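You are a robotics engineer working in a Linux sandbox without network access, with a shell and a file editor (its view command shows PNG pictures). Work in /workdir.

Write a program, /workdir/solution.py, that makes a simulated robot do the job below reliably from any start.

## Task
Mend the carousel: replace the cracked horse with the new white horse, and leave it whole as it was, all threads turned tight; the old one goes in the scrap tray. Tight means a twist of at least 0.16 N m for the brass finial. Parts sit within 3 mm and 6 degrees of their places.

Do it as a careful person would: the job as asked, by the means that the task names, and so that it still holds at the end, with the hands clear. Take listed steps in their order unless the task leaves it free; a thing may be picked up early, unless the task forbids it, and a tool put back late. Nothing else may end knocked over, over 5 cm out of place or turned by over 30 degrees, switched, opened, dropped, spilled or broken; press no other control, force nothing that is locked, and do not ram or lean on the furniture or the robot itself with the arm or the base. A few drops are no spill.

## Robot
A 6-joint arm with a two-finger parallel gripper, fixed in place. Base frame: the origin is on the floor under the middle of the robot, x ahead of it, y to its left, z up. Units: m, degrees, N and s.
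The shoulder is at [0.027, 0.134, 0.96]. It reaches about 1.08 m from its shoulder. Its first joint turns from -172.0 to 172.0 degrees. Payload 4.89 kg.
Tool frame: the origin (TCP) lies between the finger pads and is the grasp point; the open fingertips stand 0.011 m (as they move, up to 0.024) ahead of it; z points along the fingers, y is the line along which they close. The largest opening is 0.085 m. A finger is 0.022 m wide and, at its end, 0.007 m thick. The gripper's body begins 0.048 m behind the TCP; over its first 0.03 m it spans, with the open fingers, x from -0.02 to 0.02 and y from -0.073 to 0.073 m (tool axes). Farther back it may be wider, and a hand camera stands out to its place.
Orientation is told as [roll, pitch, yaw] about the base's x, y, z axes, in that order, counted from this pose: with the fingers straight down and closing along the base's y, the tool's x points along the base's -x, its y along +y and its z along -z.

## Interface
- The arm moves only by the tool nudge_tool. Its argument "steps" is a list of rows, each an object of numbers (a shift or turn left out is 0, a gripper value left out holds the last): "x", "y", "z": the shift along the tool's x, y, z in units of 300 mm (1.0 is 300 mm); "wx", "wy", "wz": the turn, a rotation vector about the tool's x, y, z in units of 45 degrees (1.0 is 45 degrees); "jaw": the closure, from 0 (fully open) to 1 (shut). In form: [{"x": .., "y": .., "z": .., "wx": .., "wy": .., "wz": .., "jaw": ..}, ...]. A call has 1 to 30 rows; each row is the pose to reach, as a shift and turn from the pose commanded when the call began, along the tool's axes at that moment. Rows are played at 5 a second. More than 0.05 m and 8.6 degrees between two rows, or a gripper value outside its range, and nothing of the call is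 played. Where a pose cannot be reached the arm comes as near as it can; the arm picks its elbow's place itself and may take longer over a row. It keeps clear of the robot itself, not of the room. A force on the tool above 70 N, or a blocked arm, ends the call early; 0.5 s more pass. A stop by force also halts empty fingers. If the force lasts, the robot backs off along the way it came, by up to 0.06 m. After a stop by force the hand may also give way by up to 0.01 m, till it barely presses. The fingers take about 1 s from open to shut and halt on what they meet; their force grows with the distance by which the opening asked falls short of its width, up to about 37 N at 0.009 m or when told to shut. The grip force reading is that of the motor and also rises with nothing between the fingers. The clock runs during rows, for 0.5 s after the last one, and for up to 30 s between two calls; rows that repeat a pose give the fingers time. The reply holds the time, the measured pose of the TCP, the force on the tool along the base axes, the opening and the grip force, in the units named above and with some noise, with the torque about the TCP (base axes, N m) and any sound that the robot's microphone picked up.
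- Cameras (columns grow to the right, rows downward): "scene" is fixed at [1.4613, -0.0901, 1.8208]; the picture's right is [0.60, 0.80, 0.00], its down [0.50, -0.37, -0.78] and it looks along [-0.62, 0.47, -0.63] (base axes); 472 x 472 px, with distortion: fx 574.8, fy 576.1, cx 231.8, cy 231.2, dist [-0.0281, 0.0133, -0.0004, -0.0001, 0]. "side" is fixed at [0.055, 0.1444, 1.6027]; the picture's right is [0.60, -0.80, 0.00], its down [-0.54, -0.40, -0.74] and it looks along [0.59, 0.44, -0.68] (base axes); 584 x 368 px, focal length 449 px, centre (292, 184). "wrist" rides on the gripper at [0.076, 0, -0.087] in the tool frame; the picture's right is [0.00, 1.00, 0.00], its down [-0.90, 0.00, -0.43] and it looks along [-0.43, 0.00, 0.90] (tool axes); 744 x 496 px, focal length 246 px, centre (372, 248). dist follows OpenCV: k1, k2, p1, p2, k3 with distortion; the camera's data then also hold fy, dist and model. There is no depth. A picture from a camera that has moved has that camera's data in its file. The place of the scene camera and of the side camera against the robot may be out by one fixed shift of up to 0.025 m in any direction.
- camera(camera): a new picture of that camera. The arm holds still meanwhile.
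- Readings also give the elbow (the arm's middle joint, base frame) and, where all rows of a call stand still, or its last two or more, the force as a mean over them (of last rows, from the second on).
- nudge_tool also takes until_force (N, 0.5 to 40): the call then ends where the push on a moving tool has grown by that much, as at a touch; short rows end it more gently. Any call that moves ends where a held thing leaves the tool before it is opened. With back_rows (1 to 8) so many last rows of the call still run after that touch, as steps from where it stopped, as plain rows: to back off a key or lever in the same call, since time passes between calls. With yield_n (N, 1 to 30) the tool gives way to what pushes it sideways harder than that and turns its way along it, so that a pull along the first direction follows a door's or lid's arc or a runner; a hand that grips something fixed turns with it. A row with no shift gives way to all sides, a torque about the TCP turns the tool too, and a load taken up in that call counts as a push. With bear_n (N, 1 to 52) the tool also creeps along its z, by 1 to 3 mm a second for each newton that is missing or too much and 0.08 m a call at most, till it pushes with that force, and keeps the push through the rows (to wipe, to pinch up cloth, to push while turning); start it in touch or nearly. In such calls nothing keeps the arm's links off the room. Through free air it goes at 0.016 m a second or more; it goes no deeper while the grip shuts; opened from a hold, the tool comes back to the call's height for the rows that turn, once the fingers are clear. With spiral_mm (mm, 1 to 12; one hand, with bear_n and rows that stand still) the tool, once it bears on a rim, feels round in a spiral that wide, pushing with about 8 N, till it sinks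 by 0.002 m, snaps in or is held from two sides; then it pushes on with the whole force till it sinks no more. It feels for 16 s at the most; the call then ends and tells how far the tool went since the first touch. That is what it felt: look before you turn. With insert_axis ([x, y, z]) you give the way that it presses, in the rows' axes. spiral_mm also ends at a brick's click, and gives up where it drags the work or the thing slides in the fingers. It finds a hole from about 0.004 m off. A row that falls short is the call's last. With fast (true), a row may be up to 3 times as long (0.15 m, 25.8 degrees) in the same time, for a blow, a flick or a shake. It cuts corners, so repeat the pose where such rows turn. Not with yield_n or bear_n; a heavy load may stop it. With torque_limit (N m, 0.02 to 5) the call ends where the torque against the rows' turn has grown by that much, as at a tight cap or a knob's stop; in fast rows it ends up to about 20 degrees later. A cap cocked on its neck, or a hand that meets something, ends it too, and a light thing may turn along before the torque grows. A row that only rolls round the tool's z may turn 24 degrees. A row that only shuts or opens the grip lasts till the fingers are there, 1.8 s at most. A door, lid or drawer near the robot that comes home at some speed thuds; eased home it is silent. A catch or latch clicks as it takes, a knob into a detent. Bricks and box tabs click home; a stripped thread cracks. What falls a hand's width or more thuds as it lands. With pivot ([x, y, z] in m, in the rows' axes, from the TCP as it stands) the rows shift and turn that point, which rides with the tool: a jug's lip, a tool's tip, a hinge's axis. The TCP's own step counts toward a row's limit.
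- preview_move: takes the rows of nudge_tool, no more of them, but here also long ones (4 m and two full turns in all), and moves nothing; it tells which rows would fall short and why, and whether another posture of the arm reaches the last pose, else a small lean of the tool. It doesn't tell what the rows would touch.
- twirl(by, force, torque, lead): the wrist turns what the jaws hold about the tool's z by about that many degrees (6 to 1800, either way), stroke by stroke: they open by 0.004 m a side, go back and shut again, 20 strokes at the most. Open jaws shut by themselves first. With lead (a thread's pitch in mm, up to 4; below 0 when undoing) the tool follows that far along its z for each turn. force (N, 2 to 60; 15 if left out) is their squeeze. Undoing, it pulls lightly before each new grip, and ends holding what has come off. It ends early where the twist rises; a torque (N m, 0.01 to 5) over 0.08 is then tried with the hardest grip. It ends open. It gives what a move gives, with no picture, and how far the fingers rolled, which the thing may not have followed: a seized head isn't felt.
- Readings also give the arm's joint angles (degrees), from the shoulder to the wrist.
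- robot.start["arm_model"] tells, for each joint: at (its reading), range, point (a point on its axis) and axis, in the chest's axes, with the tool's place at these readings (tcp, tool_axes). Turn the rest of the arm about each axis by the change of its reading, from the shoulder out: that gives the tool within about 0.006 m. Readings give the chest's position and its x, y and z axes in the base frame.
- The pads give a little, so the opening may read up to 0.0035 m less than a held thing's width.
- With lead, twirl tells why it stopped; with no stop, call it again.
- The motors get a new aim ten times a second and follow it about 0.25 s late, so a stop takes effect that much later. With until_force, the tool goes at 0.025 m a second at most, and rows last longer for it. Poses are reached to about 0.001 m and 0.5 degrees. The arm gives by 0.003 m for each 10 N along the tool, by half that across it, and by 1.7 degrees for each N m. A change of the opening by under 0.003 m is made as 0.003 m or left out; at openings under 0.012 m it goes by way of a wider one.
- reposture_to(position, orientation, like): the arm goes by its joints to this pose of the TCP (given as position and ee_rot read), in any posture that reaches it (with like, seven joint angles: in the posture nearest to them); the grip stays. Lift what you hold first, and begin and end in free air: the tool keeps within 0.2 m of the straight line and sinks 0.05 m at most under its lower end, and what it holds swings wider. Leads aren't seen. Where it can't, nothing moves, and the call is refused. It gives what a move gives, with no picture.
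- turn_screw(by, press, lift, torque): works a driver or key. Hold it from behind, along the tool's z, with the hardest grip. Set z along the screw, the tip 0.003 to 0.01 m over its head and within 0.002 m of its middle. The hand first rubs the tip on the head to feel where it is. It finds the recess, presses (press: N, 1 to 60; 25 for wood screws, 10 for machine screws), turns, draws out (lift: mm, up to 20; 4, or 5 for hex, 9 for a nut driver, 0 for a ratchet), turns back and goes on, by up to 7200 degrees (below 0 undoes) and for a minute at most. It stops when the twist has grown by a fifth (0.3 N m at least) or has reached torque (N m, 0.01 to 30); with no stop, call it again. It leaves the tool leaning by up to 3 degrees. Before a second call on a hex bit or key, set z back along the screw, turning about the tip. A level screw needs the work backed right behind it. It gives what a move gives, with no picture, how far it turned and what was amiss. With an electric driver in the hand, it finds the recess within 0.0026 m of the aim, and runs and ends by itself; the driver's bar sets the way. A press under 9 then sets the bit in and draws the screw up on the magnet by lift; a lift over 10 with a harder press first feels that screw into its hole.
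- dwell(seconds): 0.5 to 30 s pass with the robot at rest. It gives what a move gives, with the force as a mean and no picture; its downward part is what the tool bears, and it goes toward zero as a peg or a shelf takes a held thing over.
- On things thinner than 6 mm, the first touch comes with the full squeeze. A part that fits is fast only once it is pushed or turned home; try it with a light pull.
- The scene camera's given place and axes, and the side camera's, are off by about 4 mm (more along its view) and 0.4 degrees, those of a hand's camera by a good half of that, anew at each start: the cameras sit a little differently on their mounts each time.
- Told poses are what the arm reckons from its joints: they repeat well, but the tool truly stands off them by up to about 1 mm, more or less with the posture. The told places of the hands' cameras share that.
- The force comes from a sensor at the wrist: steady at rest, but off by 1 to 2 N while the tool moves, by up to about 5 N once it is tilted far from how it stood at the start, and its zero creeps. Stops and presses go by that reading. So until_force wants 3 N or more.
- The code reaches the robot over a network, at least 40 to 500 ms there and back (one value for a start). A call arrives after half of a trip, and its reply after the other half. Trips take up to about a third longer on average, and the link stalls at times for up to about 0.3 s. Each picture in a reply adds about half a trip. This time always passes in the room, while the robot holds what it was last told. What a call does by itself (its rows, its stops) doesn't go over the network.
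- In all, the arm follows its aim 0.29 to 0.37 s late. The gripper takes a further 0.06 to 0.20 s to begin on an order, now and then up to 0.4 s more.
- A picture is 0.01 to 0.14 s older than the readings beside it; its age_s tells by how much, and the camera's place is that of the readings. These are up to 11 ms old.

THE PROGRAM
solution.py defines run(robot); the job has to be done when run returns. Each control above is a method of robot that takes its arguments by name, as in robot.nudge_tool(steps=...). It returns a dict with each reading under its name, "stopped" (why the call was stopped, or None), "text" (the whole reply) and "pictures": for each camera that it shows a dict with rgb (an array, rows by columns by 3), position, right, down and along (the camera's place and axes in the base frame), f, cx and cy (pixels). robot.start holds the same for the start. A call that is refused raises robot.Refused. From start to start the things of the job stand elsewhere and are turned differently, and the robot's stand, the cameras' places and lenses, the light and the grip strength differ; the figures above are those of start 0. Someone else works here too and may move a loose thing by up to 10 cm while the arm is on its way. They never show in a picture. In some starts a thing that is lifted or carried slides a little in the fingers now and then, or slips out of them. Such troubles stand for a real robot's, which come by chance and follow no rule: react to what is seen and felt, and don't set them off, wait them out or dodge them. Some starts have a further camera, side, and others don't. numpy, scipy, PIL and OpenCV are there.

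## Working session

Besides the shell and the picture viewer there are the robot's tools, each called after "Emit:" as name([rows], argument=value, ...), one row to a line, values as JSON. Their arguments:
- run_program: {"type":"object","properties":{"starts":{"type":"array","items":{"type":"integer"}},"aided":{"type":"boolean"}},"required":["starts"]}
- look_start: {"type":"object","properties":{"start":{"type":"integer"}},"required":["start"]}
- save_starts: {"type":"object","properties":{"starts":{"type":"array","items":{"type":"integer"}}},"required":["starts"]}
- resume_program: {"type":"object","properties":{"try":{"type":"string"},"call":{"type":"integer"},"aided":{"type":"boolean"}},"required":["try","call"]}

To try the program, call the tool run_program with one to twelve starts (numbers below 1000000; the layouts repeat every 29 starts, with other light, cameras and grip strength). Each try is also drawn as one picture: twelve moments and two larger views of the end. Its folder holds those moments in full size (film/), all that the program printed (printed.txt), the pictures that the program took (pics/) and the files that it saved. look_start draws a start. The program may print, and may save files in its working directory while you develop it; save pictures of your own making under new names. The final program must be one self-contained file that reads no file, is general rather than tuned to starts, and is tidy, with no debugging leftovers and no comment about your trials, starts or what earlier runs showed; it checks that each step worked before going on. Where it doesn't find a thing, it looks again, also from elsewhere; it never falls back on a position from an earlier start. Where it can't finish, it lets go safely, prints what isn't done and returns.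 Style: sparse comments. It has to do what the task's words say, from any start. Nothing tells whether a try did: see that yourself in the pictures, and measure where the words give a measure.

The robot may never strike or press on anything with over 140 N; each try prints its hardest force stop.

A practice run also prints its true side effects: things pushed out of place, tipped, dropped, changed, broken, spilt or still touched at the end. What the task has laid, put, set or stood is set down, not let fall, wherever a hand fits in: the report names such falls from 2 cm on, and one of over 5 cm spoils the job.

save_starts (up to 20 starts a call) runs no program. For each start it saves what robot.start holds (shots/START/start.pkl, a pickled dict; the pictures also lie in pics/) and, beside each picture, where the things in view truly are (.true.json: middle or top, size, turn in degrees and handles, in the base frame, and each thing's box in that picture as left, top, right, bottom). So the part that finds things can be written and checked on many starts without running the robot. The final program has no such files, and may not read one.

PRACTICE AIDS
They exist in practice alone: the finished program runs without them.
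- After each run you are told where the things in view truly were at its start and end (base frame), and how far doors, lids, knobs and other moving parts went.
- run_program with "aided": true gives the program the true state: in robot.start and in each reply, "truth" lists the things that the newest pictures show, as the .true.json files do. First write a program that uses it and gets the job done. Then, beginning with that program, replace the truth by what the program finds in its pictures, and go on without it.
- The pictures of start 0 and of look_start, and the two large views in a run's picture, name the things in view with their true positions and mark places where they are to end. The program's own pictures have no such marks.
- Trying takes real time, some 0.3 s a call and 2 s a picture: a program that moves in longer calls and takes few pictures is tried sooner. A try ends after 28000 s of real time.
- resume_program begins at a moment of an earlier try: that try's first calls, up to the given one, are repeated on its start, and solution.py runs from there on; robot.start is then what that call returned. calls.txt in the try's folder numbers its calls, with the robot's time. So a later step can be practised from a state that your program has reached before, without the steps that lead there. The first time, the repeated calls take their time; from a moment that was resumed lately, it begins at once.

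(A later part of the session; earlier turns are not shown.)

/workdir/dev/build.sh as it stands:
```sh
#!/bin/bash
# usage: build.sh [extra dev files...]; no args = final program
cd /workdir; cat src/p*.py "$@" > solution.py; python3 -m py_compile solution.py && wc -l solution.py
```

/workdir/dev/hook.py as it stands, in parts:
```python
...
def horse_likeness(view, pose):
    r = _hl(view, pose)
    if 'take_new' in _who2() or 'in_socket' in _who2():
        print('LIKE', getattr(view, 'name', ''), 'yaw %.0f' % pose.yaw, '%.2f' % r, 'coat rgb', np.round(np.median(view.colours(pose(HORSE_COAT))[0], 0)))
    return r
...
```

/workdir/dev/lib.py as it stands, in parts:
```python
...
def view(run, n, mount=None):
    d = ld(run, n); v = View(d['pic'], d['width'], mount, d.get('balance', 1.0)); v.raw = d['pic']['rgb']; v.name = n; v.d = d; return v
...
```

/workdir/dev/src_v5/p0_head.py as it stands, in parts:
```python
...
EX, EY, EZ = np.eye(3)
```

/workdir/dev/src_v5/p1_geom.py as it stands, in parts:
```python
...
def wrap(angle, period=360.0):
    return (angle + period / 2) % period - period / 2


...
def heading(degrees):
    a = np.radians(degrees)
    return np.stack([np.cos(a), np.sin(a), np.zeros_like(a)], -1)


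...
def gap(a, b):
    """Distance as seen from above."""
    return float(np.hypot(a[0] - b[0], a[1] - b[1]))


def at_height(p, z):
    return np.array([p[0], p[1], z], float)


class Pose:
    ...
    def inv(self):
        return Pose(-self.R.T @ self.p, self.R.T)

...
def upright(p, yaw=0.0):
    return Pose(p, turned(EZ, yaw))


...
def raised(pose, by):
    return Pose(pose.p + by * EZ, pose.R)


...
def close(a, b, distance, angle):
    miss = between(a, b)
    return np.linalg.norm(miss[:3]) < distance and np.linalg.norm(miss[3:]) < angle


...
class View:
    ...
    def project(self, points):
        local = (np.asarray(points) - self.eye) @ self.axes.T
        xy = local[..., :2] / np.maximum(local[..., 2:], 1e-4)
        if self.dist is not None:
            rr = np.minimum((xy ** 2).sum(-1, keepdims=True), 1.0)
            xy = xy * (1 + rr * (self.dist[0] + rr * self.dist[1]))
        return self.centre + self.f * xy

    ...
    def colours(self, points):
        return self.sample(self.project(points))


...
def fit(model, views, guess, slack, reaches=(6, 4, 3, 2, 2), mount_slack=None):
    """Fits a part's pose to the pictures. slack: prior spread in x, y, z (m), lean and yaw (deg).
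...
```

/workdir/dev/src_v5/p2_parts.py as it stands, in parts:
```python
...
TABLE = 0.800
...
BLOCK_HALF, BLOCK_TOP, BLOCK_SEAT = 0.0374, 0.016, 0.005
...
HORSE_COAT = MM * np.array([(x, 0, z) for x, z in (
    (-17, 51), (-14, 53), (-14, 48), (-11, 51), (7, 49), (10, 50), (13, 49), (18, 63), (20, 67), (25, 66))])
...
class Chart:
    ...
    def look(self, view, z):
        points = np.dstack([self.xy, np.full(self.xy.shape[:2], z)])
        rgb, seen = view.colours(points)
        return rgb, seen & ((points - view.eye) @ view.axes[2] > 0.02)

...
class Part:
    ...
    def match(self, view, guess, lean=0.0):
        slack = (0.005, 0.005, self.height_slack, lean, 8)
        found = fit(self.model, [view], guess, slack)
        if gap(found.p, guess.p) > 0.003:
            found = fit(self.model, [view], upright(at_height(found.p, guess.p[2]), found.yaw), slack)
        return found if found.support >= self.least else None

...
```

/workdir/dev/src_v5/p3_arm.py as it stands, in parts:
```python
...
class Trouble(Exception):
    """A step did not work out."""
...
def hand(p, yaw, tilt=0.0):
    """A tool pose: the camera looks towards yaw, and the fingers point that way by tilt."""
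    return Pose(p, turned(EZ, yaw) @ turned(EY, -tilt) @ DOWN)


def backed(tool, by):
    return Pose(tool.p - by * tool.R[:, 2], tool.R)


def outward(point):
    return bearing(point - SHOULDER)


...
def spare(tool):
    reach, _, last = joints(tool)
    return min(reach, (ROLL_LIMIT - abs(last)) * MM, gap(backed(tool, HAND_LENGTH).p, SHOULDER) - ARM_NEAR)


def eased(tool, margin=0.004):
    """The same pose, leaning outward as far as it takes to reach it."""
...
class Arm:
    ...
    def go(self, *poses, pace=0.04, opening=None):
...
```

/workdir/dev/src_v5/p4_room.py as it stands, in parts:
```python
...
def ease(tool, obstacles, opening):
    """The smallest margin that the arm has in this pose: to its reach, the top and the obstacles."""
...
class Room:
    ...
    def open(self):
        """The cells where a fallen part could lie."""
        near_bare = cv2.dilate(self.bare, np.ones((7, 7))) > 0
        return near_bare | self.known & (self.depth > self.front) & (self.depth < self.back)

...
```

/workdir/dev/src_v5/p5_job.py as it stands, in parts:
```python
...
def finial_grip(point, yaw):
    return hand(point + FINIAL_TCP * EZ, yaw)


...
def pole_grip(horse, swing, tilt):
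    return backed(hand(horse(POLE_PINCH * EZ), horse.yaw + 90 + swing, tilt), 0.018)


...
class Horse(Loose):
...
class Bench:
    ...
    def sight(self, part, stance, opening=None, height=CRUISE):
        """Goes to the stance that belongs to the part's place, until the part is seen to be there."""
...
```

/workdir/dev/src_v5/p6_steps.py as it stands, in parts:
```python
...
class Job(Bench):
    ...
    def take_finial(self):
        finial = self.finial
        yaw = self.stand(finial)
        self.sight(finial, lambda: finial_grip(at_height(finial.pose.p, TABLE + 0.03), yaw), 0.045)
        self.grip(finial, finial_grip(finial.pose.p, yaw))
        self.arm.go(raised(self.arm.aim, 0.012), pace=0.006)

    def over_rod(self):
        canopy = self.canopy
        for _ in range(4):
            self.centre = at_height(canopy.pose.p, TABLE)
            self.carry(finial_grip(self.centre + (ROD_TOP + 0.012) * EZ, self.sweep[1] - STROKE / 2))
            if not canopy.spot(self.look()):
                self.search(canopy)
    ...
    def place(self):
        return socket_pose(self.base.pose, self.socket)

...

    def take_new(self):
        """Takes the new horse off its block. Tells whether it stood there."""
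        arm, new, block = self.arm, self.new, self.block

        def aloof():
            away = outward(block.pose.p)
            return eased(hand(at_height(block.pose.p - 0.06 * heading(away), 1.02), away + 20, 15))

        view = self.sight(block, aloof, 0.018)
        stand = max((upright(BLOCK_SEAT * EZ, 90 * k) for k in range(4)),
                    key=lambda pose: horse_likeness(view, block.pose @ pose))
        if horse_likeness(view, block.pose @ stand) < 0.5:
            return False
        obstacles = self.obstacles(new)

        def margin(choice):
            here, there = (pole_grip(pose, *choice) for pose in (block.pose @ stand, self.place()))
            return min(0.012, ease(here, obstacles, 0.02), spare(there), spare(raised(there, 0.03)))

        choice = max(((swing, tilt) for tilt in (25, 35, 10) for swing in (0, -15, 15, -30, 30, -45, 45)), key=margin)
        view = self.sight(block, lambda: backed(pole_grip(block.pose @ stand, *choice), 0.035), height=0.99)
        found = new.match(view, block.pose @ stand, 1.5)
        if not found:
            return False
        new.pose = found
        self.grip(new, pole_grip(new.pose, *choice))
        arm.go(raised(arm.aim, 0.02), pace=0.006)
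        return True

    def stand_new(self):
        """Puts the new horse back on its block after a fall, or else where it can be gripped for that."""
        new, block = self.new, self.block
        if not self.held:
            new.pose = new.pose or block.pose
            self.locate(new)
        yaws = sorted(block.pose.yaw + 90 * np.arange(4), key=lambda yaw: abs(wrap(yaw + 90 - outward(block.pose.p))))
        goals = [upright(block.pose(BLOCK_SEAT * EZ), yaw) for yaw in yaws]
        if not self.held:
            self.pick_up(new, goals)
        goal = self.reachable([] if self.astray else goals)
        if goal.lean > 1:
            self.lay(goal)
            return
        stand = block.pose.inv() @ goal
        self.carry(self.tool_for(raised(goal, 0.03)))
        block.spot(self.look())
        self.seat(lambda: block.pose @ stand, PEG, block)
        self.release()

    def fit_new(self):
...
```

Emit:
run_program(starts=[3018,3022,3014,3017], aided=true)

```text
start 3018: the program ran to its end; ended at 545 s after 232 calls; force stops 0; side effects: none; picture: runs/041_start3018/film.png
truly, at the start (base frame, m): carousel base middle [0.567, 0.539, 0.899], turned 7.0 degrees; white horse middle [0.731, 0.474, 0.855], turned 33.0 degrees; white horse middle [0.616, 0.546, 0.891], turned 97.0 degrees; white horse middle [0.56, 0.589, 0.891], turned -173.0 degrees; white horse middle [0.517, 0.532, 0.891], turned -83.0 degrees; striped canopy middle [0.567, 0.539, 0.961], turned 7.0 degrees; brass finial middle [0.567, 0.539, 1.004], turned 7.0 degrees; cracked horse middle [0.574, 0.49, 0.891], turned 7.0 degrees; scrap tray top [0.355, 0.515, 0.804], turned 0.0 degrees
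truly, at the end (base frame, m): carousel base middle [0.567, 0.539, 0.899], turned 7.0 degrees; white horse middle [0.731, 0.474, 0.855], turned 33.0 degrees; white horse middle [0.616, 0.546, 0.891], turned 97.0 degrees; white horse middle [0.56, 0.589, 0.891], turned -173.0 degrees; white horse middle [0.517, 0.532, 0.891], turned -83.0 degrees; striped canopy middle [0.528, 0.715, 0.827], turned 18.0 degrees; brass finial middle [0.381, 0.669, 0.815], turned 75.0 degrees; cracked horse middle [0.353, 0.508, 0.811], turned -33.0 degrees; scrap tray top [0.355, 0.515, 0.804], turned 0.0 degrees; scrap tray middle [0.355, 0.515, 0.817], turned 0.0 degrees; wooden block middle [0.73, 0.473, 0.808], turned 33.0 degrees
truly, parts that move: top wrapping sideboard drawer slides from 0 (shut) to 308 (open) mm: 0 at the start, 0 to 0 on the way, 0 at the end; middle wrapping sideboard drawer slides from 0 (shut) to 308 (open) mm: 0 at the start, 0 to 0 on the way, 0 at the end
                                                                                                                                                                                                                                                                                                                                                                                                                                                                                                                                                                                                                                                                                                                                                                                                                                                                                                                                                                                                                                                                                                                                                                                                                                                                                                                                                                                                                                                                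                                                                                                                                                                                                                                                                                                                                                                                                                                                                                                                                                                                                                                                                                                                                                                                                                                                                                                                                                                                                                                                                                                                                  .

start 3022: the program ran to its end; ended at 526 s after 244 calls; force stops 0; side effects: none; picture: runs/041_start3022/film.png
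truly, at the start (base frame, m): carousel base middle [0.56, 0.669, 0.899], turned 21.0 degrees; white horse middle [0.628, 0.486, 0.855], turned 3.0 degrees; white horse middle [0.607, 0.688, 0.891], turned 111.0 degrees; white horse middle [0.541, 0.715, 0.891], turned -159.0 degrees; white horse middle [0.514, 0.65, 0.891], turned -69.0 degrees; striped canopy middle [0.56, 0.669, 0.961], turned 21.0 degrees; brass finial middle [0.56, 0.669, 1.004], turned 21.0 degrees; cracked horse middle [0.579, 0.622, 0.891], turned 21.0 degrees; scrap tray top [0.355, 0.565, 0.804], turned 0.0 degrees
truly, at the end (base frame, m): carousel base middle [0.561, 0.669, 0.899], turned 21.0 degrees; white horse middle [0.58, 0.623, 0.891], turned 21.0 degrees; white horse middle [0.607, 0.688, 0.891], turned 111.0 degrees; white horse middle [0.542, 0.715, 0.891], turned -159.0 degrees; white horse middle [0.514, 0.65, 0.891], turned -69.0 degrees; striped canopy middle [0.561, 0.668, 0.961], turned 21.0 degrees; brass finial middle [0.561, 0.669, 1.004], turned 59.0 degrees; cracked horse middle [0.352, 0.558, 0.811], turned -38.0 degrees; scrap tray top [0.355, 0.565, 0.804], turned 0.0 degrees; scrap tray middle [0.355, 0.565, 0.817], turned 0.0 degrees; wooden block middle [0.627, 0.486, 0.808], turned 3.0 degrees
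truly, parts that move: top wrapping sideboard drawer slides from 0 (shut) to 308 (open) mm: 0 at the start, 0 to 0 on the way, 0 at the end; middle wrapping sideboard drawer slides from 0 (shut) to 308 (open) mm: 0 at the start, 0 to 0 on the way, 0 at the end
                                                                                                                                                                                                                                                                                                                                                                                                                                                                                                                                                                                                                                                                                                                                                                                                                                                                                                                                                                                                                                                                                                                                                                                                                                                                                                                                                                                                                                                                                                                                                                                                                                                                                                                                                                                                                                                                                                                                                                                                                                                                                                                                                                                                                          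                                                                                                                                                                                                                                                                                                                                                                        .

start 3014: the program ran to its end; ended at 587 s after 311 calls; force stops 0; side effects: none; picture: runs/041_start3014/film.png
truly, at the start (base frame, m): carousel base middle [0.464, 0.634, 0.899], turned 19.0 degrees; white horse middle [0.651, 0.534, 0.855], turned -2.0 degrees; white horse middle [0.511, 0.651, 0.891], turned 109.0 degrees; white horse middle [0.447, 0.681, 0.891], turned -161.0 degrees; white horse middle [0.417, 0.616, 0.891], turned -71.0 degrees; striped canopy middle [0.464, 0.634, 0.961], turned 19.0 degrees; brass finial middle [0.464, 0.634, 1.004], turned 19.0 degrees; cracked horse middle [0.481, 0.587, 0.891], turned 19.0 degrees; scrap tray top [0.255, 0.615, 0.804], turned 0.0 degrees
truly, at the end (base frame, m): carousel base middle [0.464, 0.633, 0.899], turned 19.0 degrees; white horse middle [0.482, 0.586, 0.891], turned 18.0 degrees; white horse middle [0.511, 0.65, 0.891], turned 109.0 degrees; white horse middle [0.448, 0.68, 0.891], turned -161.0 degrees; white horse middle [0.417, 0.616, 0.891], turned -71.0 degrees; striped canopy middle [0.464, 0.632, 0.961], turned 19.0 degrees; brass finial middle [0.464, 0.633, 1.004], turned 83.0 degrees; cracked horse middle [0.252, 0.607, 0.811], turned -20.0 degrees; scrap tray top [0.255, 0.615, 0.804], turned 0.0 degrees; scrap tray middle [0.255, 0.615, 0.817], turned 0.0 degrees; wooden block middle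 [0.65, 0.534, 0.808], turned -2.0 degrees
truly, parts that move: top wrapping sideboard drawer slides from 0 (shut) to 308 (open) mm: 0 at the start, 0 to 0 on the way, 0 at the end
                                                                                                                                                                                                                                                                                                                                                                                                                                                                                                                                                                                                                                                                                                                                                                                                                                                                                                                                                                                                                                                                                                                                                                                                                                                                                                                                                                                                                                                                                                                                                                                                                                                                                                                                                                                                                                                                                                                                                                                                                                                                                                                                                                                                                                                                                                        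                                                                                                                                                                                                                                                                                          .

start 3017: the program ran to its end; ended at 530 s after 256 calls; force stops 0; side effects: none; picture: runs/041_start3017/film.png
truly, at the start (base frame, m): carousel base middle [0.474, 0.638, 0.899], turned 10.0 degrees; white horse middle [0.664, 0.503, 0.855], turned 13.0 degrees; white horse middle [0.523, 0.647, 0.891], turned 100.0 degrees; white horse middle [0.465, 0.687, 0.891], turned -170.0 degrees; white horse middle [0.425, 0.629, 0.891], turned -80.0 degrees; striped canopy middle [0.474, 0.638, 0.961], turned 10.0 degrees; brass finial middle [0.474, 0.638, 1.004], turned 10.0 degrees; cracked horse middle [0.483, 0.589, 0.891], turned 10.0 degrees; scrap tray top [0.255, 0.565, 0.804], turned 0.0 degrees
truly, at the end (base frame, m): carousel base middle [0.474, 0.637, 0.899], turned 10.0 degrees; white horse middle [0.484, 0.589, 0.891], turned 10.0 degrees; white horse middle [0.523, 0.647, 0.891], turned 100.0 degrees; white horse middle [0.465, 0.686, 0.891], turned -170.0 degrees; white horse middle [0.425, 0.628, 0.891], turned -80.0 degrees; striped canopy middle [0.474, 0.637, 0.961], turned 10.0 degrees; brass finial middle [0.474, 0.637, 1.004], turned 38.0 degrees; cracked horse middle [0.254, 0.558, 0.811], turned -28.0 degrees; scrap tray top [0.255, 0.565, 0.804], turned 0.0 degrees; scrap tray middle [0.255, 0.565, 0.817], turned 0.0 degrees; wooden block middle [0.663, 0.503, 0.808], turned 13.0 degrees
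truly, parts that move: top wrapping sideboard drawer slides from 0 (shut) to 308 (open) mm: 0 at the start, 0 to 0 on the way, 0 at the end; middle wrapping sideboard drawer slides from 0 (shut) to 308 (open) mm: 0 at the start, 0 to 0 on the way, 0 at the end
                                                                                                                                                                                                                                                                                                                                                                                                                                                                                                                                                                                                                                                                                                                                                                                                                                                                                                                                                                                                                                                                                                                                                                                                                                                                                                                                                                                                                                                                                                                                                                                                                                                                                                                                                                                                                                                                                                                                                                                                                                                                                                                                                                                                                          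                                                                                                                                                                                                                                                                                                                                                                        .
```

```bash
cd /workdir; grep -n -A14 -m1 "take_new" runs/041_start3018/printed.txt | cut -c1-220; grep -n "LIKE\|MATCH new" runs/041_start3018/printed.txt | cut -c1-220; echo; grep -h "LIKE\|MATCH new" runs/041_start3022/printed.txt | cut -c1-220; python3 dev/st.py 041 12
```

```text
162:  #120 224.9 fit_new.take_new.sight.travel.go [0.6807, 0.439, 1.0204] [-0.3, -14.8, 55.4] F[1.1, 0.4, -0.2] T0.04 w0.0181 g0 q6 -32  
163-LOOK v31 #121 224.9 fit_new.take_new.sight.look [0.6807, 0.439, 1.0204] [-0.3, -14.8, 55.4]
164-SPOT block v31 [729.4 473.3 800.1] yaw 32.6 lean 0.0 sup 0.94  TRUE [0.73, 0.473, 0.808] yaw 33.0 tilt 0 z [0.8, 0.816]
165-LIKE v31 yaw 33 0.52 coat rgb [162. 130.  86.]
166-LIKE v31 yaw 123 0.04 coat rgb [112.  76.  56.]
167-LIKE v31 yaw -147 0.59 coat rgb [189. 175. 153.]
168-LIKE v31 yaw -57 0.09 coat rgb [106.  78.  54.]
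169-LIKE v31 yaw -147 0.59 coat rgb [189. 175. 153.]
170-  #122 229.2 fit_new.take_new.sight.travel.go [0.7075, 0.4787, 0.9393] [0.1, -24.9, -12.4] F[1.0, 0.0, -1.1] T0.04 w0.0181 g0 q6 42  
171-LOOK v32 #123 229.2 fit_new.take_new.sight.look [0.7075, 0.4787, 0.9393] [0.1, -24.9, -12.4]
172-SPOT block v32 [728.9 473.5 799.5] yaw 32.7 lean 0.0 sup 0.87  TRUE [0.73, 0.473, 0.808] yaw 33.0 tilt 0 z [0.8, 0.816]
173-  #124 231.3 fit_new.stand_new.locate.close_ups.travel.go [0.7111, 0.4814, 0.919] [0.1, -10.2, -24.7] F[0.4, 0.2, -0.4] T0.01 w0.0448 g0 q6 54  
174-LOOK v33 #125 231.3 fit_new.stand_new.locate.close_ups.look [0.7111, 0.4814, 0.919] [0.1, -10.2, -24.7]
175-  #126 236.4 fit_new.stand_new.locate.close_ups.travel.go [0.7135, 0.4625, 0.9185] [-0.1, -10.0, 35.2] F[0.3, 0.6, 0.2] T0.02 w0.0448 g0 q6 -10  
176-LOOK v34 #127 236.4 fit_new.stand_new.locate.close_ups.look [0.7135, 0.4625, 0.9185] [-0.1, -10.0, 35.2]
135:LIKE v24 yaw 7 0.93 coat rgb [149. 135. 101.]
165:LIKE v31 yaw 33 0.52 coat rgb [162. 130.  86.]
166:LIKE v31 yaw 123 0.04 coat rgb [112.  76.  56.]
167:LIKE v31 yaw -147 0.59 coat rgb [189. 175. 153.]
168:LIKE v31 yaw -57 0.09 coat rgb [106.  78.  54.]
169:LIKE v31 yaw -147 0.59 coat rgb [189. 175. 153.]
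237:LIKE v57 yaw 33 0.43 coat rgb [164. 127.  82.]
238:LIKE v57 yaw 123 0.03 coat rgb [111.  78.  57.]
239:LIKE v57 yaw -147 0.60 coat rgb [193. 176. 155.]
240:LIKE v57 yaw -57 0.07 coat rgb [106.  79.  51.]
241:LIKE v57 yaw -147 0.60 coat rgb [193. 176. 155.]

LIKE v24 yaw 21 0.88 coat rgb [116. 104.  79.]
LIKE v31 yaw 2 0.90 coat rgb [211. 202. 184.]
LIKE v31 yaw 92 0.02 coat rgb [98. 67. 46.]
LIKE v31 yaw -178 0.61 coat rgb [190. 186. 175.]
LIKE v31 yaw -88 0.13 coat rgb [107.  76.  48.]
LIKE v31 yaw 2 0.90 coat rgb [211. 202. 184.]
MATCH new horse [627.  485.6 804.9] yaw 2.5 lean 0.4 sup 0.92 guess [627.1 485.5 804.9] yaw 2.7 lean 0.0 sup -1.00  TRUE [0.628, 0.486, 0.855] yaw 3.0 tilt 0 z [0.805, 0.906]
MATCH new horse [578.7 622.4 840.8] yaw 21.4 lean 0.3 sup 0.76 guess [579. 622. 841.] yaw 21.1 lean 0.0 sup -1.00  TRUE [0.58, 0.623, 0.891] yaw 21.0 tilt 0 z [0.841, 0.942]
LIKE v36 yaw 21 1.00 coat rgb [151. 145. 131.]
== 041_start3014
89: lay finial 250,748,800 l0 c0
117: lay canopy 370,793,800 l0 c0
155: lay cracked horse 234,559,807 l80 c69
171: see cracked horse v28 near 255,614,810: 0.77 251,606,810 l90 c70 T 252,607,811 l90
232: Could not put the canopy back: the canopy is not in the fingers.
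249: see canopy v40 near 370,793,810: 0.91 395,811,827 l0 c-112 T 395,811,827 l0
288: see finial v48 near 250,747,810: 0.70 250,748,814 l2 c-128 T 250,748,815 l0
375: The carousel is mended.
== 041_start3017
91: lay finial 424,498,800 l0 c0
116: lay canopy 349,753,800 l0 c0
151: lay cracked horse 226,514,807 l80 c61
165: see cracked horse v28 near 255,566,810: 0.74 253,559,811 l90 c61 T 254,558,811 l90
244: see finial v42 near 424,498,810: 0.67 424,498,815 l1 c-137 T 424,498,815 l0
336: The carousel is mended.
== 041_start3018
94: lay finial 381,670,800 l0 c0
118: lay canopy 501,700,800 l0 c0
147: lay cracked horse 323,466,807 l80 c57
161: see cracked horse v28 near 355,515,810: 0.79 352,509,811 l90 c57 T 353,508,811 l90
179: see new horse v33 near 729,473,810: 0.20 728,472,864 l4 c50 T 731,474,855 l0
230: Could not fit the new horse: the new horse is not found.
251: see new horse v59 near 729,473,810: 0.25 728,472,864 l4 c51 T 731,474,855 l0
302: Could not fit the new horse: the new horse is not found.
307: Not done: fit the new horse; put the canopy back; screw the finial tight.
== 041_start3022
89: lay finial 511,529,800 l0 c0
114: lay canopy 406,739,800 l0 c0
144: lay cracked horse 318,520,807 l80 c51
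158: see cracked horse v28 near 356,565,810: 0.81 352,559,811 l90 c52 T 352,558,811 l90
235: see finial v42 near 510,529,810: 0.68 510,528,816 l5 c-93 T 510,528,815 l0
324: The carousel is mended.
```

```bash
cd /workdir; cat > /tmp/a.py <<'EOF'
from dev.lib import *
ims=[]
for n in ('v31','v32','v33','v34','v35'):
    d=ld('041_start3018',n); v=view('041_start3018',n,d['mount'])
    pose=upright((0.7294,0.4733,0.805),32.7)
    uv=v.project(pose(np.array([[0,0,0.05]])))[0]
    s=4 if n=='v31' else 2.5
    h=200/s
    M=np.array([[s,0,-(uv[0]-h)*s],[0,s,-(uv[1]-h)*s]])
    im=cv2.warpAffine(np.ascontiguousarray(v.raw[...,::-1]),M,(400,400),flags=cv2.INTER_CUBIC)
    im2=im.copy()
    for p in v.project(pose(HORSE_COAT)):
        q=M@np.r_[p,1]; cv2.circle(im2,(int(q[0]),int(q[1])),2,(0,255,0),-1)
    ims.append(np.vstack([im[::-1,::-1],im2[::-1,::-1]]))
    print(n,d['balance'],[ (k*90, round(horse_likeness(v,upright(pose.p,32.7+90*k)),2), round(fit(horse_model,[v],upright(pose.p,32.7+90*k),(0.002,0.002,0.0007,1.5,4)).support,2)) for k in range(4)])
    print(np.round(v.colours(pose(HORSE_COAT))[0]).tolist())
cv2.imwrite('/tmp/a.png',np.hstack(ims))
EOF
PYTHONPATH=. python3 /tmp/a.py
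```

```text
Traceback (most recent call last):
  File "/tmp/a.py", line 1, in <module>
    from dev.lib import *
  File "/workdir/dev/lib.py", line 3, in <module>
    exec(compile(_src, 'solution', 'exec'))
    ~~~~^^^^^^^^^^^^^^^^^^^^^^^^^^^^^^^^^^^
  File "solution", line 10, in <module>
    uv = v.project(P); miss = np.abs(((tgt - uv) * nrm).sum(1))
    ^^^^^^
ModuleNotFoundError: No module named 'cv2'
```

View /tmp/a.png

```text
The path /tmp/a.png does not exist. Please provide a valid path.
```

```bash
cd /workdir; echo $PYTHONPATH; PYTHONPATH=$PYTHONPATH:. python3 /tmp/a.py
```

```text
v31 [1.02135962 1.04250019 1.08030951] [(0, np.float32(0.49), 0.75), (90, np.float32(0.05), 0.14), (180, np.float32(0.58), 0.61), (270, np.float32(0.09), 0.22)]
[[169.0, 136.0, 88.0], [227.0, 220.0, 205.0], [202.0, 182.0, 151.0], [223.0, 216.0, 203.0], [112.0, 27.0, 19.0], [119.0, 49.0, 28.0], [160.0, 116.0, 80.0], [159.0, 123.0, 70.0], [158.0, 123.0, 69.0], [161.0, 142.0, 113.0]]
v32 [1.02135962 1.04250019 1.08030951] [(0, np.float32(0.8), 0.89), (90, np.float32(0.2), 0.33), (180, np.float32(0.48), 0.42), (270, np.float32(0.11), 0.28)]
[[181.0, 165.0, 143.0], [222.0, 213.0, 199.0], [191.0, 184.0, 173.0], [201.0, 194.0, 179.0], [118.0, 44.0, 42.0], [113.0, 63.0, 39.0], [160.0, 143.0, 120.0], [142.0, 129.0, 107.0], [127.0, 110.0, 89.0], [146.0, 136.0, 121.0]]
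v33 [1.02135962 1.04250019 1.08030951] [(0, np.float32(0.9), 0.89), (90, np.float32(0.2), 0.32), (180, np.float32(0.39), 0.46), (270, np.float32(0.09), 0.33)]
[[160.0, 152.0, 137.0], [179.0, 172.0, 161.0], [155.0, 148.0, 135.0], [158.0, 152.0, 140.0], [83.0, 31.0, 26.0], [111.0, 90.0, 64.0], [128.0, 121.0, 108.0], [118.0, 108.0, 97.0], [120.0, 110.0, 96.0], [117.0, 110.0, 97.0]]
v34 [1.02135962 1.04250019 1.08030951] [(0, np.float32(0.2), 0.8), (90, np.float32(0.13), 0.17), (180, np.float32(0.59), 0.65), (270, np.float32(0.12), 0.19)]
[[178.0, 131.0, 60.0], [235.0, 227.0, 212.0], [170.0, 128.0, 63.0], [229.0, 221.0, 207.0], [94.0, 35.0, 19.0], [91.0, 51.0, 16.0], [92.0, 56.0, 17.0], [97.0, 76.0, 33.0], [99.0, 76.0, 33.0], [92.0, 68.0, 24.0]]
v35 [1.02135962 1.04250019 1.08030951] [(0, np.float32(0.9), 0.93), (90, np.float32(0.34), 0.39), (180, np.float32(0.4), 0.48), (270, np.float32(0.25), 0.42)]
[[211.0, 204.0, 190.0], [211.0, 203.0, 190.0], [212.0, 206.0, 193.0], [201.0, 193.0, 180.0], [121.0, 44.0, 23.0], [178.0, 163.0, 136.0], [191.0, 182.0, 171.0], [182.0, 175.0, 162.0], [184.0, 177.0, 163.0], [144.0, 139.0, 130.0]]
```

View /tmp/a.png

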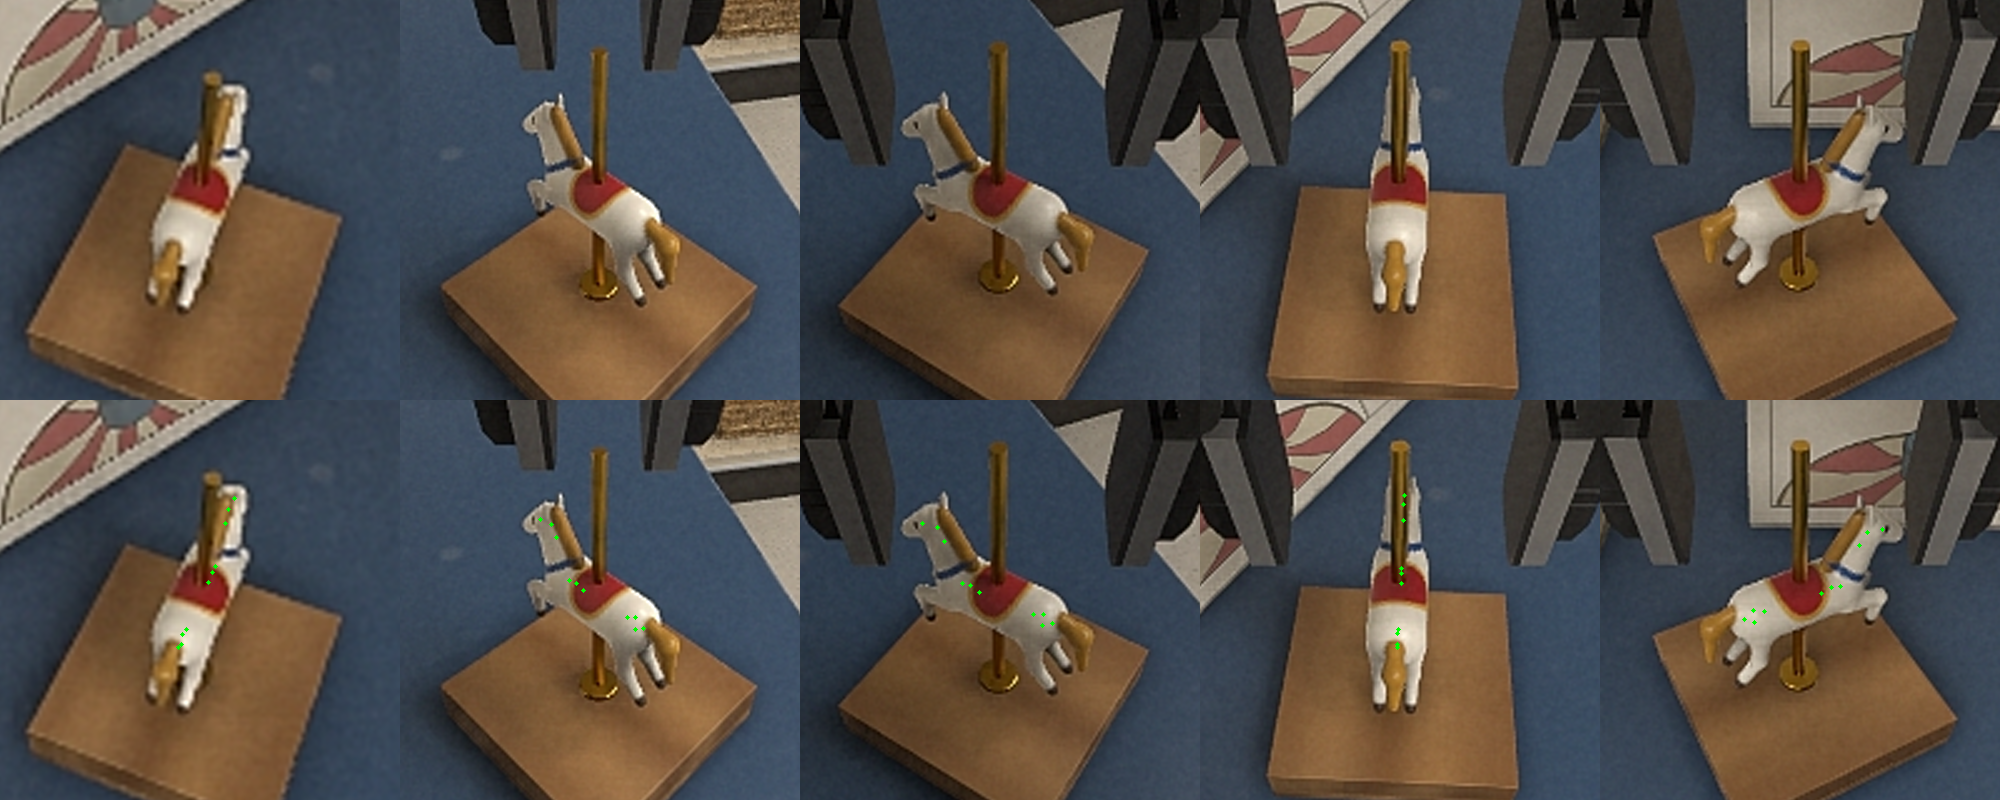

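```bash
cd /workdir; cat dev/block_test.py; cat > dev/four_test.py <<'EOF'
from dev.lib import *
import re
from multiprocessing import Pool
def one(run):
    txt=open(f'/workdir/runs/{run}/printed.txt').read()
    out=[]
    names=re.findall(r'LOOK (v\d+) #\d+ \S+ fit_new.take_new.sight.look.*\nSPOT block \S+ \[\s*(\S+)\s+(\S+)\s+(\S+)\s*\] yaw (\S+)',txt)
    for n,x,y,z,yaw in names:
        try: d=ld(run,n)
        except Exception: continue
        if not d['truth']: continue
        v=view(run,n,d['mount']); b=upright(np.array([x,y,z],float)/1000,float(yaw))
        hs=[t for t in d['truth'] if t['name']=='white horse' and gap(t['centre'],b.p)<0.01 and abs(t['centre'][2]-0.855)<0.003]
        new=Horse('h',horse_model)
        ms=[new.match(v,b@upright(BLOCK_SEAT*EZ,90*k),1.5) for k in range(4)]
        sup=[m.support if m else 0 for m in ms]
        if hs:
            k=int(np.argmin([abs(wrap(b.yaw+90*k-hs[0]['yaw'])) for k in range(4)]))
            out.append((run,n,'far' if d['p'][2]>1 else 'near',sup[k],max(s for j,s in enumerate(sup) if j!=k),horse_likeness(v,ms[k]) if ms[k] else -1))
        else: out.append((run,n,'absent',0,max(sup),-1))
    return out
runs=[os.path.basename(r) for r in sorted(glob.glob('/workdir/runs/0[2-9]*')) if os.path.exists(r+'/printed.txt')]
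with Pool(4) as p: R=sum(p.map(one,runs),[])
for kind in ('far','near','absent'):
    r=[x for x in R if x[2]==kind]
    if not r: continue
    a=np.array([x[3:] for x in r],float)
    print(kind,len(r),'right',np.percentile(a[:,0],[0,2,10,50]).round(2),'wrong',np.percentile(a[:,1],[50,90,98,100]).round(2),'margin',np.percentile(a[:,0]-a[:,1],[0,2,10,50]).round(2),'like',np.percentile(a[:,2],[0,2,10,50]).round(2))
    for x in sorted(r,key=lambda x:x[3]-x[4])[:4]: print('   ',x[:2],np.round(x[3:],2))
EOF
nproc; OMP_NUM_THREADS=1 python3 dev/four_test.py
```

```text
import sys,re; sys.path.insert(0,'/workdir')
from dev.lib import *
h=Horse('h',horse_model); rows=[]
for f in sorted(glob.glob('/workdir/runs/0[23][0-9]_start*/printed.txt')):
    run=f.split('/')[-2]
    if run[:3] not in ('028','029','031','036','038'): continue
    L=open(f).read().split('\n'); got=[]
    for a,b in zip(L,L[1:]):
        m=re.match(r'SPOT block (v\d+) \[(.*?)\] yaw (\S+)',b)
        if m and 'take_new' in a and len(got)<2:
            d=ld(run,m[1]); v=view(run,m[1],d['mount']); blk=upright(np.array(m[2].split(),float)*MM,float(m[3]))
            t=min([t for t in d['truth'] if t['name']=='white horse'],key=lambda t:gap(t['centre'],blk.p))
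            k0=round(wrap(t['yaw']-blk.yaw)/90)
            P=[blk@upright(BLOCK_SEAT*EZ,90*(k0+k)) for k in range(4)]
            lk=[horse_likeness(v,p) for p in P]
            su=[fit(horse_model,[v],p,(0.002,0.002,0.0007,1.5,4)).support for p in P]
            got.append((lk,su,wrap(bearing(blk.p-v.eye)-t['yaw'])))
    if len(got)==2: rows.append((run,got))
rows.sort(key=lambda r:r[1][0][0][0])
for run,g in rows[:9]+rows[-1:]: print(run,int(run.split('start')[1])%29,'ang %.0f'%g[0][2],np.round(g[0][0],2),np.round(g[0][1],2),'| close',np.round(g[1][0],2),np.round(g[1][1],2))
for i in (0,1):
    A=np.array([g[i][0] for _,g in rows]); S=np.array([g[i][1] for _,g in rows])
    print('like',np.percentile(A[:,0],[0,10,50]).round(2),'wrong max',A[:,1:].max().round(2),'sup',np.percentile(S[:,0],[0,10,50]).round(2),'wrong',S[:,1:].max().round(2))
2
far 120 right [0.72 0.75 0.79 0.89] wrong [0.51 0.58 0.62 0.63] margin [0.12 0.13 0.22 0.4 ] like [0.43 0.69 0.8  0.9 ]
    ('041_start3018', 'v57') [0.74 0.62 0.43]
    ('041_start3018', 'v31') [0.75 0.62 0.51]
    ('029_start60', 'v31') [0.77 0.63 0.79]
    ('036_start2000', 'v31') [0.72 0.59 0.8 ]
near 120 right [0.78 0.8  0.84 0.9 ] wrong [0.   0.52 0.55 0.62] margin [0.28 0.32 0.39 0.88] like [0.75 0.83 0.98 1.  ]
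    ('021_start14', 'v37') [0.83 0.55 1.  ]
    ('031_start72', 'v32') [0.79 0.5  1.  ]
    ('036_start2003', 'v67') [0.87 0.55 1.  ]
    ('031_start79', 'v32') [0.94 0.62 1.  ]
absent 13 right [0. 0. 0. 0.] wrong [0. 0. 0. 0.] margin [0. 0. 0. 0.] like [-1. -1. -1. -1.]
    ('025_start40', 'v62') [ 0  0 -1]
    ('027_start51', 'v35') [ 0  0 -1]
    ('027_start51', 'v40') [ 0  0 -1]
    ('027_start52', 'v43') [ 0  0 -1]
```

```bash
cd /workdir; cat dev/ed.py; cat dev/margins.py; cat > /tmp/b.py <<'EOF'
from dev.lib import *
import re
# which things were moved by someone else
for f in sorted(glob.glob('/workdir/runs/0[2-9]*_start*/printed.txt')):
    run=f.split('/')[-2]; txt=open(f).read()
    for name in ('block','tray'):
        P=[np.array(eval(m)) for m in re.findall(r'SPOT %s .*TRUE (\[.*?\])'%name,txt)]
        if P and max(gap(p,P[0]) for p in P)>0.015: print(run,name,P[0],max(P,key=lambda p:gap(p,P[0])))
EOF
python3 /tmp/b.py
```

```text
def sub(f,a,b):
    f='/workdir/src/'+{0:'p0_head',1:'p1_geom',2:'p2_parts',3:'p3_arm',4:'p4_room',5:'p5_job',6:'p6_steps'}[f]+'.py'
    s=open(f).read(); assert s.count(a)==1,(f,s.count(a),a); open(f,'w').write(s.replace(a,b))
import glob,re,sys,numpy as np
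S={}
for pat in sys.argv[1:]:
  for f in sorted(glob.glob(f'/workdir/runs/{pat}_start*/printed.txt')):
    who=''
    for l in open(f):
        if l.startswith('LOOK'): who='.'.join(l.split()[4].split('.')[:3]).replace('.look','')
        m=re.match(r'(SPOT|HAND|MATCH) (.*?) (?:v\d+ )?(?:(NOT FOUND|UNSEEN)|\[.*?sup (\S+))',l)
        if m: S.setdefault((m[1],m[2],who),[]).append((0.0 if m[3] else float(m[4]),f.split('/')[-2]))
for k,v in sorted(S.items()):
    a=np.array([x for x,_ in v]); ok=a[a>0]
    if len(a)>=8 and len(ok) and (ok.min()<0.66 or len(ok)<len(a)): print(*k,'n',len(a),'miss',(a==0).sum(),np.percentile(ok,[0,10,50]).round(2),min((x for x in v if x[0]>0))[1])
021_start10 tray [0.255 0.665 0.804] [0.232 0.634 0.804]
021_start5 tray [0.255 0.565 0.804] [0.248 0.536 0.804]
022_start10 tray [0.255 0.665 0.804] [0.235 0.662 0.804]
027_start55 tray [0.255 0.665 0.804] [0.236 0.665 0.804]
038_start2009 tray [0.305 0.515 0.804] [0.28  0.47  0.804]
```

```bash
cd /workdir; cat > /tmp/e.py <<'EOF'
from dev.ed import sub
s=open('/workdir/src/p6_steps.py').read()
a=s.index('    def take_new(self):'); b=s.index('    def stand_new(self):')
sub(6,s[a:b],'''    def on_block(self, view):
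        """The new horse's pose in the block's axes, if it is seen there; its peg goes in four ways."""
        block = self.block.pose
        matches = (self.new.match(view, block @ upright(BLOCK_SEAT * EZ, 90 * k), 1.5) for k in range(4))
        best = max(filter(None, matches), key=lambda pose: pose.support, default=None)
        return best and block.inv() @ best

    def new_grip(self, horse):
        """The grip on the pole that leaves the most room, both at the block and at the socket."""
        obstacles = self.obstacles(self.new)

        def margin(choice):
            here, there = (pole_grip(pose, *choice) for pose in (horse, self.place()))
            return min(0.012, ease(here, obstacles, 0.02), spare(there), spare(raised(there, 0.03)))

        choices = ((swing, tilt) for tilt in (25, 35, 10) for swing in (0, -15, 15, -30, 30, -45, 45))
        return pole_grip(horse, *max(choices, key=margin))

    def take_new(self):
        """Takes the new horse off its block. Tells whether it stood there."""
        new, block = self.new, self.block

        def aloof():
            away = outward(block.pose.p)
            return eased(hand(at_height(block.pose.p - 0.06 * heading(away), 1.02), away + swing, 15))

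        for swing in (20, 65):
            stand = self.on_block(self.sight(block, aloof, 0.018))
            if stand:
                break
        for _ in range(3):
            if not stand:
                break
            view = self.sight(block, lambda: backed(self.new_grip(block.pose @ stand), 0.035), height=0.99)
            before, stand = stand, self.on_block(view)
            if stand and close(stand, before, 0.005, 15) and horse_likeness(view, block.pose @ stand) > 0.4:
                new.pose = block.pose @ stand
                self.grip(new, self.new_grip(new.pose))
                self.arm.go(raised(self.arm.aim, 0.02), pace=0.006)
                return True
        return False

''')
sub(6,'''        yaw = self.stand(finial)
        self.sight(finial, lambda: finial_grip(at_height(finial.pose.p, TABLE + 0.03), yaw), 0.045)
        self.grip(finial, finial_grip(finial.pose.p, yaw))
''','''        yaw = self.stand(finial)

        def grip():
            tool = finial_grip(finial.pose.p, yaw)
            if ease(tool, self.obstacles(finial), 0.045) < -0.002:
                raise Trouble('the finial stands in an awkward place')
            return tool

        self.sight(finial, lambda: backed(grip(), 0.03), 0.045)
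        self.grip(finial, grip())
''')
EOF
python3 /tmp/e.py; grep -n "def take_finial" -A16 src/p6_steps.py
```

```text
136:    def take_finial(self):
137-        finial = self.finial
138-        yaw = self.stand(finial)
139-
140-        def grip():
141-            tool = finial_grip(finial.pose.p, yaw)
142-            if ease(tool, self.obstacles(finial), 0.045) < -0.002:
143-                raise Trouble('the finial stands in an awkward place')
144-            return tool
145-
146-        self.sight(finial, lambda: backed(grip(), 0.03), 0.045)
147-        self.grip(finial, grip())
148-        self.arm.go(raised(self.arm.aim, 0.012), pace=0.006)
149-
150-    def over_rod(self):
151-        canopy = self.canopy
152-        for _ in range(4):
```

```bash
cd /workdir; cat > /tmp/e.py <<'EOF'
from dev.ed import sub
sub(6,'''        def aloof():
            away = outward(block.pose.p)
            return eased(hand(at_height(block.pose.p - 0.06 * heading(away), 1.02), away + swing, 15))

        for swing in (20, 65):
            stand = self.on_block(self.sight(block, aloof, 0.018))
            if stand:
                break
        for _ in range(3):
            if not stand:
                break
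''','''        def aloof(swing):
            away = outward(block.pose.p)
            return eased(hand(at_height(block.pose.p - 0.06 * heading(away), 1.02), away + swing, 15))

        views = (self.sight(block, lambda: aloof(swing), 0.018) for swing in (20, 65))
        stand = next(filter(None, map(self.on_block, views)), None)
        for _ in range(3):
            if not stand:
                break
''')
EOF
python3 /tmp/e.py; dev/build.sh; python3 dev/lint.py; dev/build.sh dev/hook.py
```

```text
1971 solution.py
unused run
attrs stored never loaded set()
2061 solution.py
```

Emit:
run_program(starts=[3018,3016,3022], aided=true)

```text
start 3018: the program ran to its end; ended at 464 s after 242 calls; force stops 0; side effects: none; picture: runs/042_start3018/film.png
truly, at the start (base frame, m): carousel base middle [0.567, 0.539, 0.899], turned 7.0 degrees; white horse middle [0.731, 0.474, 0.855], turned 33.0 degrees; white horse middle [0.616, 0.546, 0.891], turned 97.0 degrees; white horse middle [0.56, 0.589, 0.891], turned -173.0 degrees; white horse middle [0.517, 0.532, 0.891], turned -83.0 degrees; striped canopy middle [0.567, 0.539, 0.961], turned 7.0 degrees; brass finial middle [0.567, 0.539, 1.004], turned 7.0 degrees; cracked horse middle [0.574, 0.49, 0.891], turned 7.0 degrees; scrap tray top [0.355, 0.515, 0.804], turned 0.0 degrees
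truly, at the end (base frame, m): carousel base middle [0.567, 0.539, 0.899], turned 7.0 degrees; white horse middle [0.574, 0.489, 0.891], turned 7.0 degrees; white horse middle [0.616, 0.546, 0.891], turned 97.0 degrees; white horse middle [0.56, 0.589, 0.891], turned -173.0 degrees; white horse middle [0.517, 0.532, 0.891], turned -83.0 degrees; striped canopy middle [0.568, 0.539, 0.961], turned 6.0 degrees; brass finial middle [0.567, 0.539, 1.004], turned 75.0 degrees; cracked horse middle [0.352, 0.507, 0.811], turned -31.0 degrees; scrap tray top [0.355, 0.515, 0.804], turned 0.0 degrees; scrap tray middle [0.355, 0.515, 0.817], turned 0.0 degrees; wooden block middle [0.73, 0.473, 0.808], turned 33.0 degrees
truly, parts that move: top wrapping sideboard drawer slides from 0 (shut) to 308 (open) mm: 0 at the start, 0 to 0 on the way, 0 at the end; middle wrapping sideboard drawer slides from 0 (shut) to 308 (open) mm: 0 at the start, 0 to 0 on the way, 0 at the end
                                                                                                                                                                                                                                                                                                                                                                                                                                                                                                                                                                                                                                                                                                                                                                                                                                                                                                                                                                                                                                                                                                                                                                                                                                                                                                                                                                                                                                                                  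                                                                                                                                                                                                                                                                                                                                                                                                                                                                                                                                                                                                                                                                                                                                                                                                                                                                                                                                                                                                                                                                                                                                .

start 3016: the program ran to its end; ended at 477 s after 250 calls; force stops 0; side effects: none; picture: runs/042_start3016/film.png
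truly, at the start (base frame, m): carousel base middle [0.573, 0.685, 0.899], turned -23.0 degrees; white horse middle [0.722, 0.509, 0.855], turned -32.0 degrees; white horse middle [0.619, 0.666, 0.891], turned 67.0 degrees; white horse middle [0.591, 0.732, 0.891], turned 157.0 degrees; white horse middle [0.526, 0.704, 0.891], turned -113.0 degrees; striped canopy middle [0.573, 0.685, 0.961], turned -23.0 degrees; brass finial middle [0.573, 0.685, 1.004], turned -23.0 degrees; cracked horse middle [0.554, 0.639, 0.891], turned -23.0 degrees; scrap tray top [0.355, 0.565, 0.804], turned 0.0 degrees
truly, at the end (base frame, m): carousel base middle [0.572, 0.685, 0.899], turned -23.0 degrees; white horse middle [0.554, 0.638, 0.891], turned -24.0 degrees; white horse middle [0.619, 0.666, 0.891], turned 67.0 degrees; white horse middle [0.591, 0.731, 0.891], turned 157.0 degrees; white horse middle [0.526, 0.704, 0.891], turned -113.0 degrees; striped canopy middle [0.573, 0.685, 0.961], turned -24.0 degrees; brass finial middle [0.572, 0.685, 1.004], turned 12.0 degrees; cracked horse middle [0.354, 0.556, 0.811], turned -22.0 degrees; scrap tray top [0.355, 0.565, 0.804], turned 0.0 degrees; scrap tray middle [0.355, 0.565, 0.817], turned 0.0 degrees; wooden block middle [0.721, 0.51, 0.808], turned -32.0 degrees
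truly, parts that move: top wrapping sideboard drawer slides from 0 (shut) to 308 (open) mm: 0 at the start, 0 to 0 on the way, 0 at the end; middle wrapping sideboard drawer slides from 0 (shut) to 308 (open) mm: 0 at the start, 0 to 0 on the way, 0 at the end
                                                                                                                                                                                                                                                                                                                                                                                                                                                                                                                                                                                                                                                                                                                                                                                                                                                                                                                                                                                                                                                                                                                                                                                                                                                                                                                                                                                                                                                                                                                                                                                                                                                                                                                                                                                                                                                                                                                                                                                                                                                                                                                                                                                                                          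                                                                                                                                                                                                                                                                                                                                                                        .

start 3022: the program ran to its end; ended at 539 s after 247 calls; force stops 0; side effects: none; picture: runs/042_start3022/film.png
truly, at the start (base frame, m): carousel base middle [0.56, 0.669, 0.899], turned 21.0 degrees; white horse middle [0.628, 0.486, 0.855], turned 3.0 degrees; white horse middle [0.607, 0.688, 0.891], turned 111.0 degrees; white horse middle [0.541, 0.715, 0.891], turned -159.0 degrees; white horse middle [0.514, 0.65, 0.891], turned -69.0 degrees; striped canopy middle [0.56, 0.669, 0.961], turned 21.0 degrees; brass finial middle [0.56, 0.669, 1.004], turned 21.0 degrees; cracked horse middle [0.579, 0.622, 0.891], turned 21.0 degrees; scrap tray top [0.355, 0.565, 0.804], turned 0.0 degrees
truly, at the end (base frame, m): carousel base middle [0.561, 0.669, 0.899], turned 21.0 degrees; white horse middle [0.579, 0.623, 0.891], turned 20.0 degrees; white horse middle [0.607, 0.688, 0.891], turned 111.0 degrees; white horse middle [0.542, 0.716, 0.891], turned -159.0 degrees; white horse middle [0.514, 0.651, 0.891], turned -69.0 degrees; striped canopy middle [0.561, 0.67, 0.961], turned 21.0 degrees; brass finial middle [0.561, 0.669, 1.004], turned 59.0 degrees; cracked horse middle [0.35, 0.559, 0.811], turned -37.0 degrees; scrap tray top [0.355, 0.565, 0.804], turned 0.0 degrees; scrap tray middle [0.355, 0.565, 0.817], turned 0.0 degrees; wooden block middle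 [0.627, 0.486, 0.808], turned 3.0 degrees
truly, parts that move: top wrapping sideboard drawer slides from 0 (shut) to 308 (open) mm: 0 at the start, 0 to 0 on the way, 0 at the end; middle wrapping sideboard drawer slides from 0 (shut) to 308 (open) mm: 0 at the start, 0 to 0 on the way, 0 at the end
                                                                                                                                                                                                                                                                                                                                                                                                                                                                                                                                                                                                                                                                                                                                                                                                                                                                                                                                                                                                                                                                                                                                                                                                                                                                                                                                                                                                                                                                                                                                                                                                                                                                                                                                                                                                                                                                                                                                                                                                                                                                                                                                                                               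                                                                                                                                                                                                                                                                                                                                                                                                                   .
```

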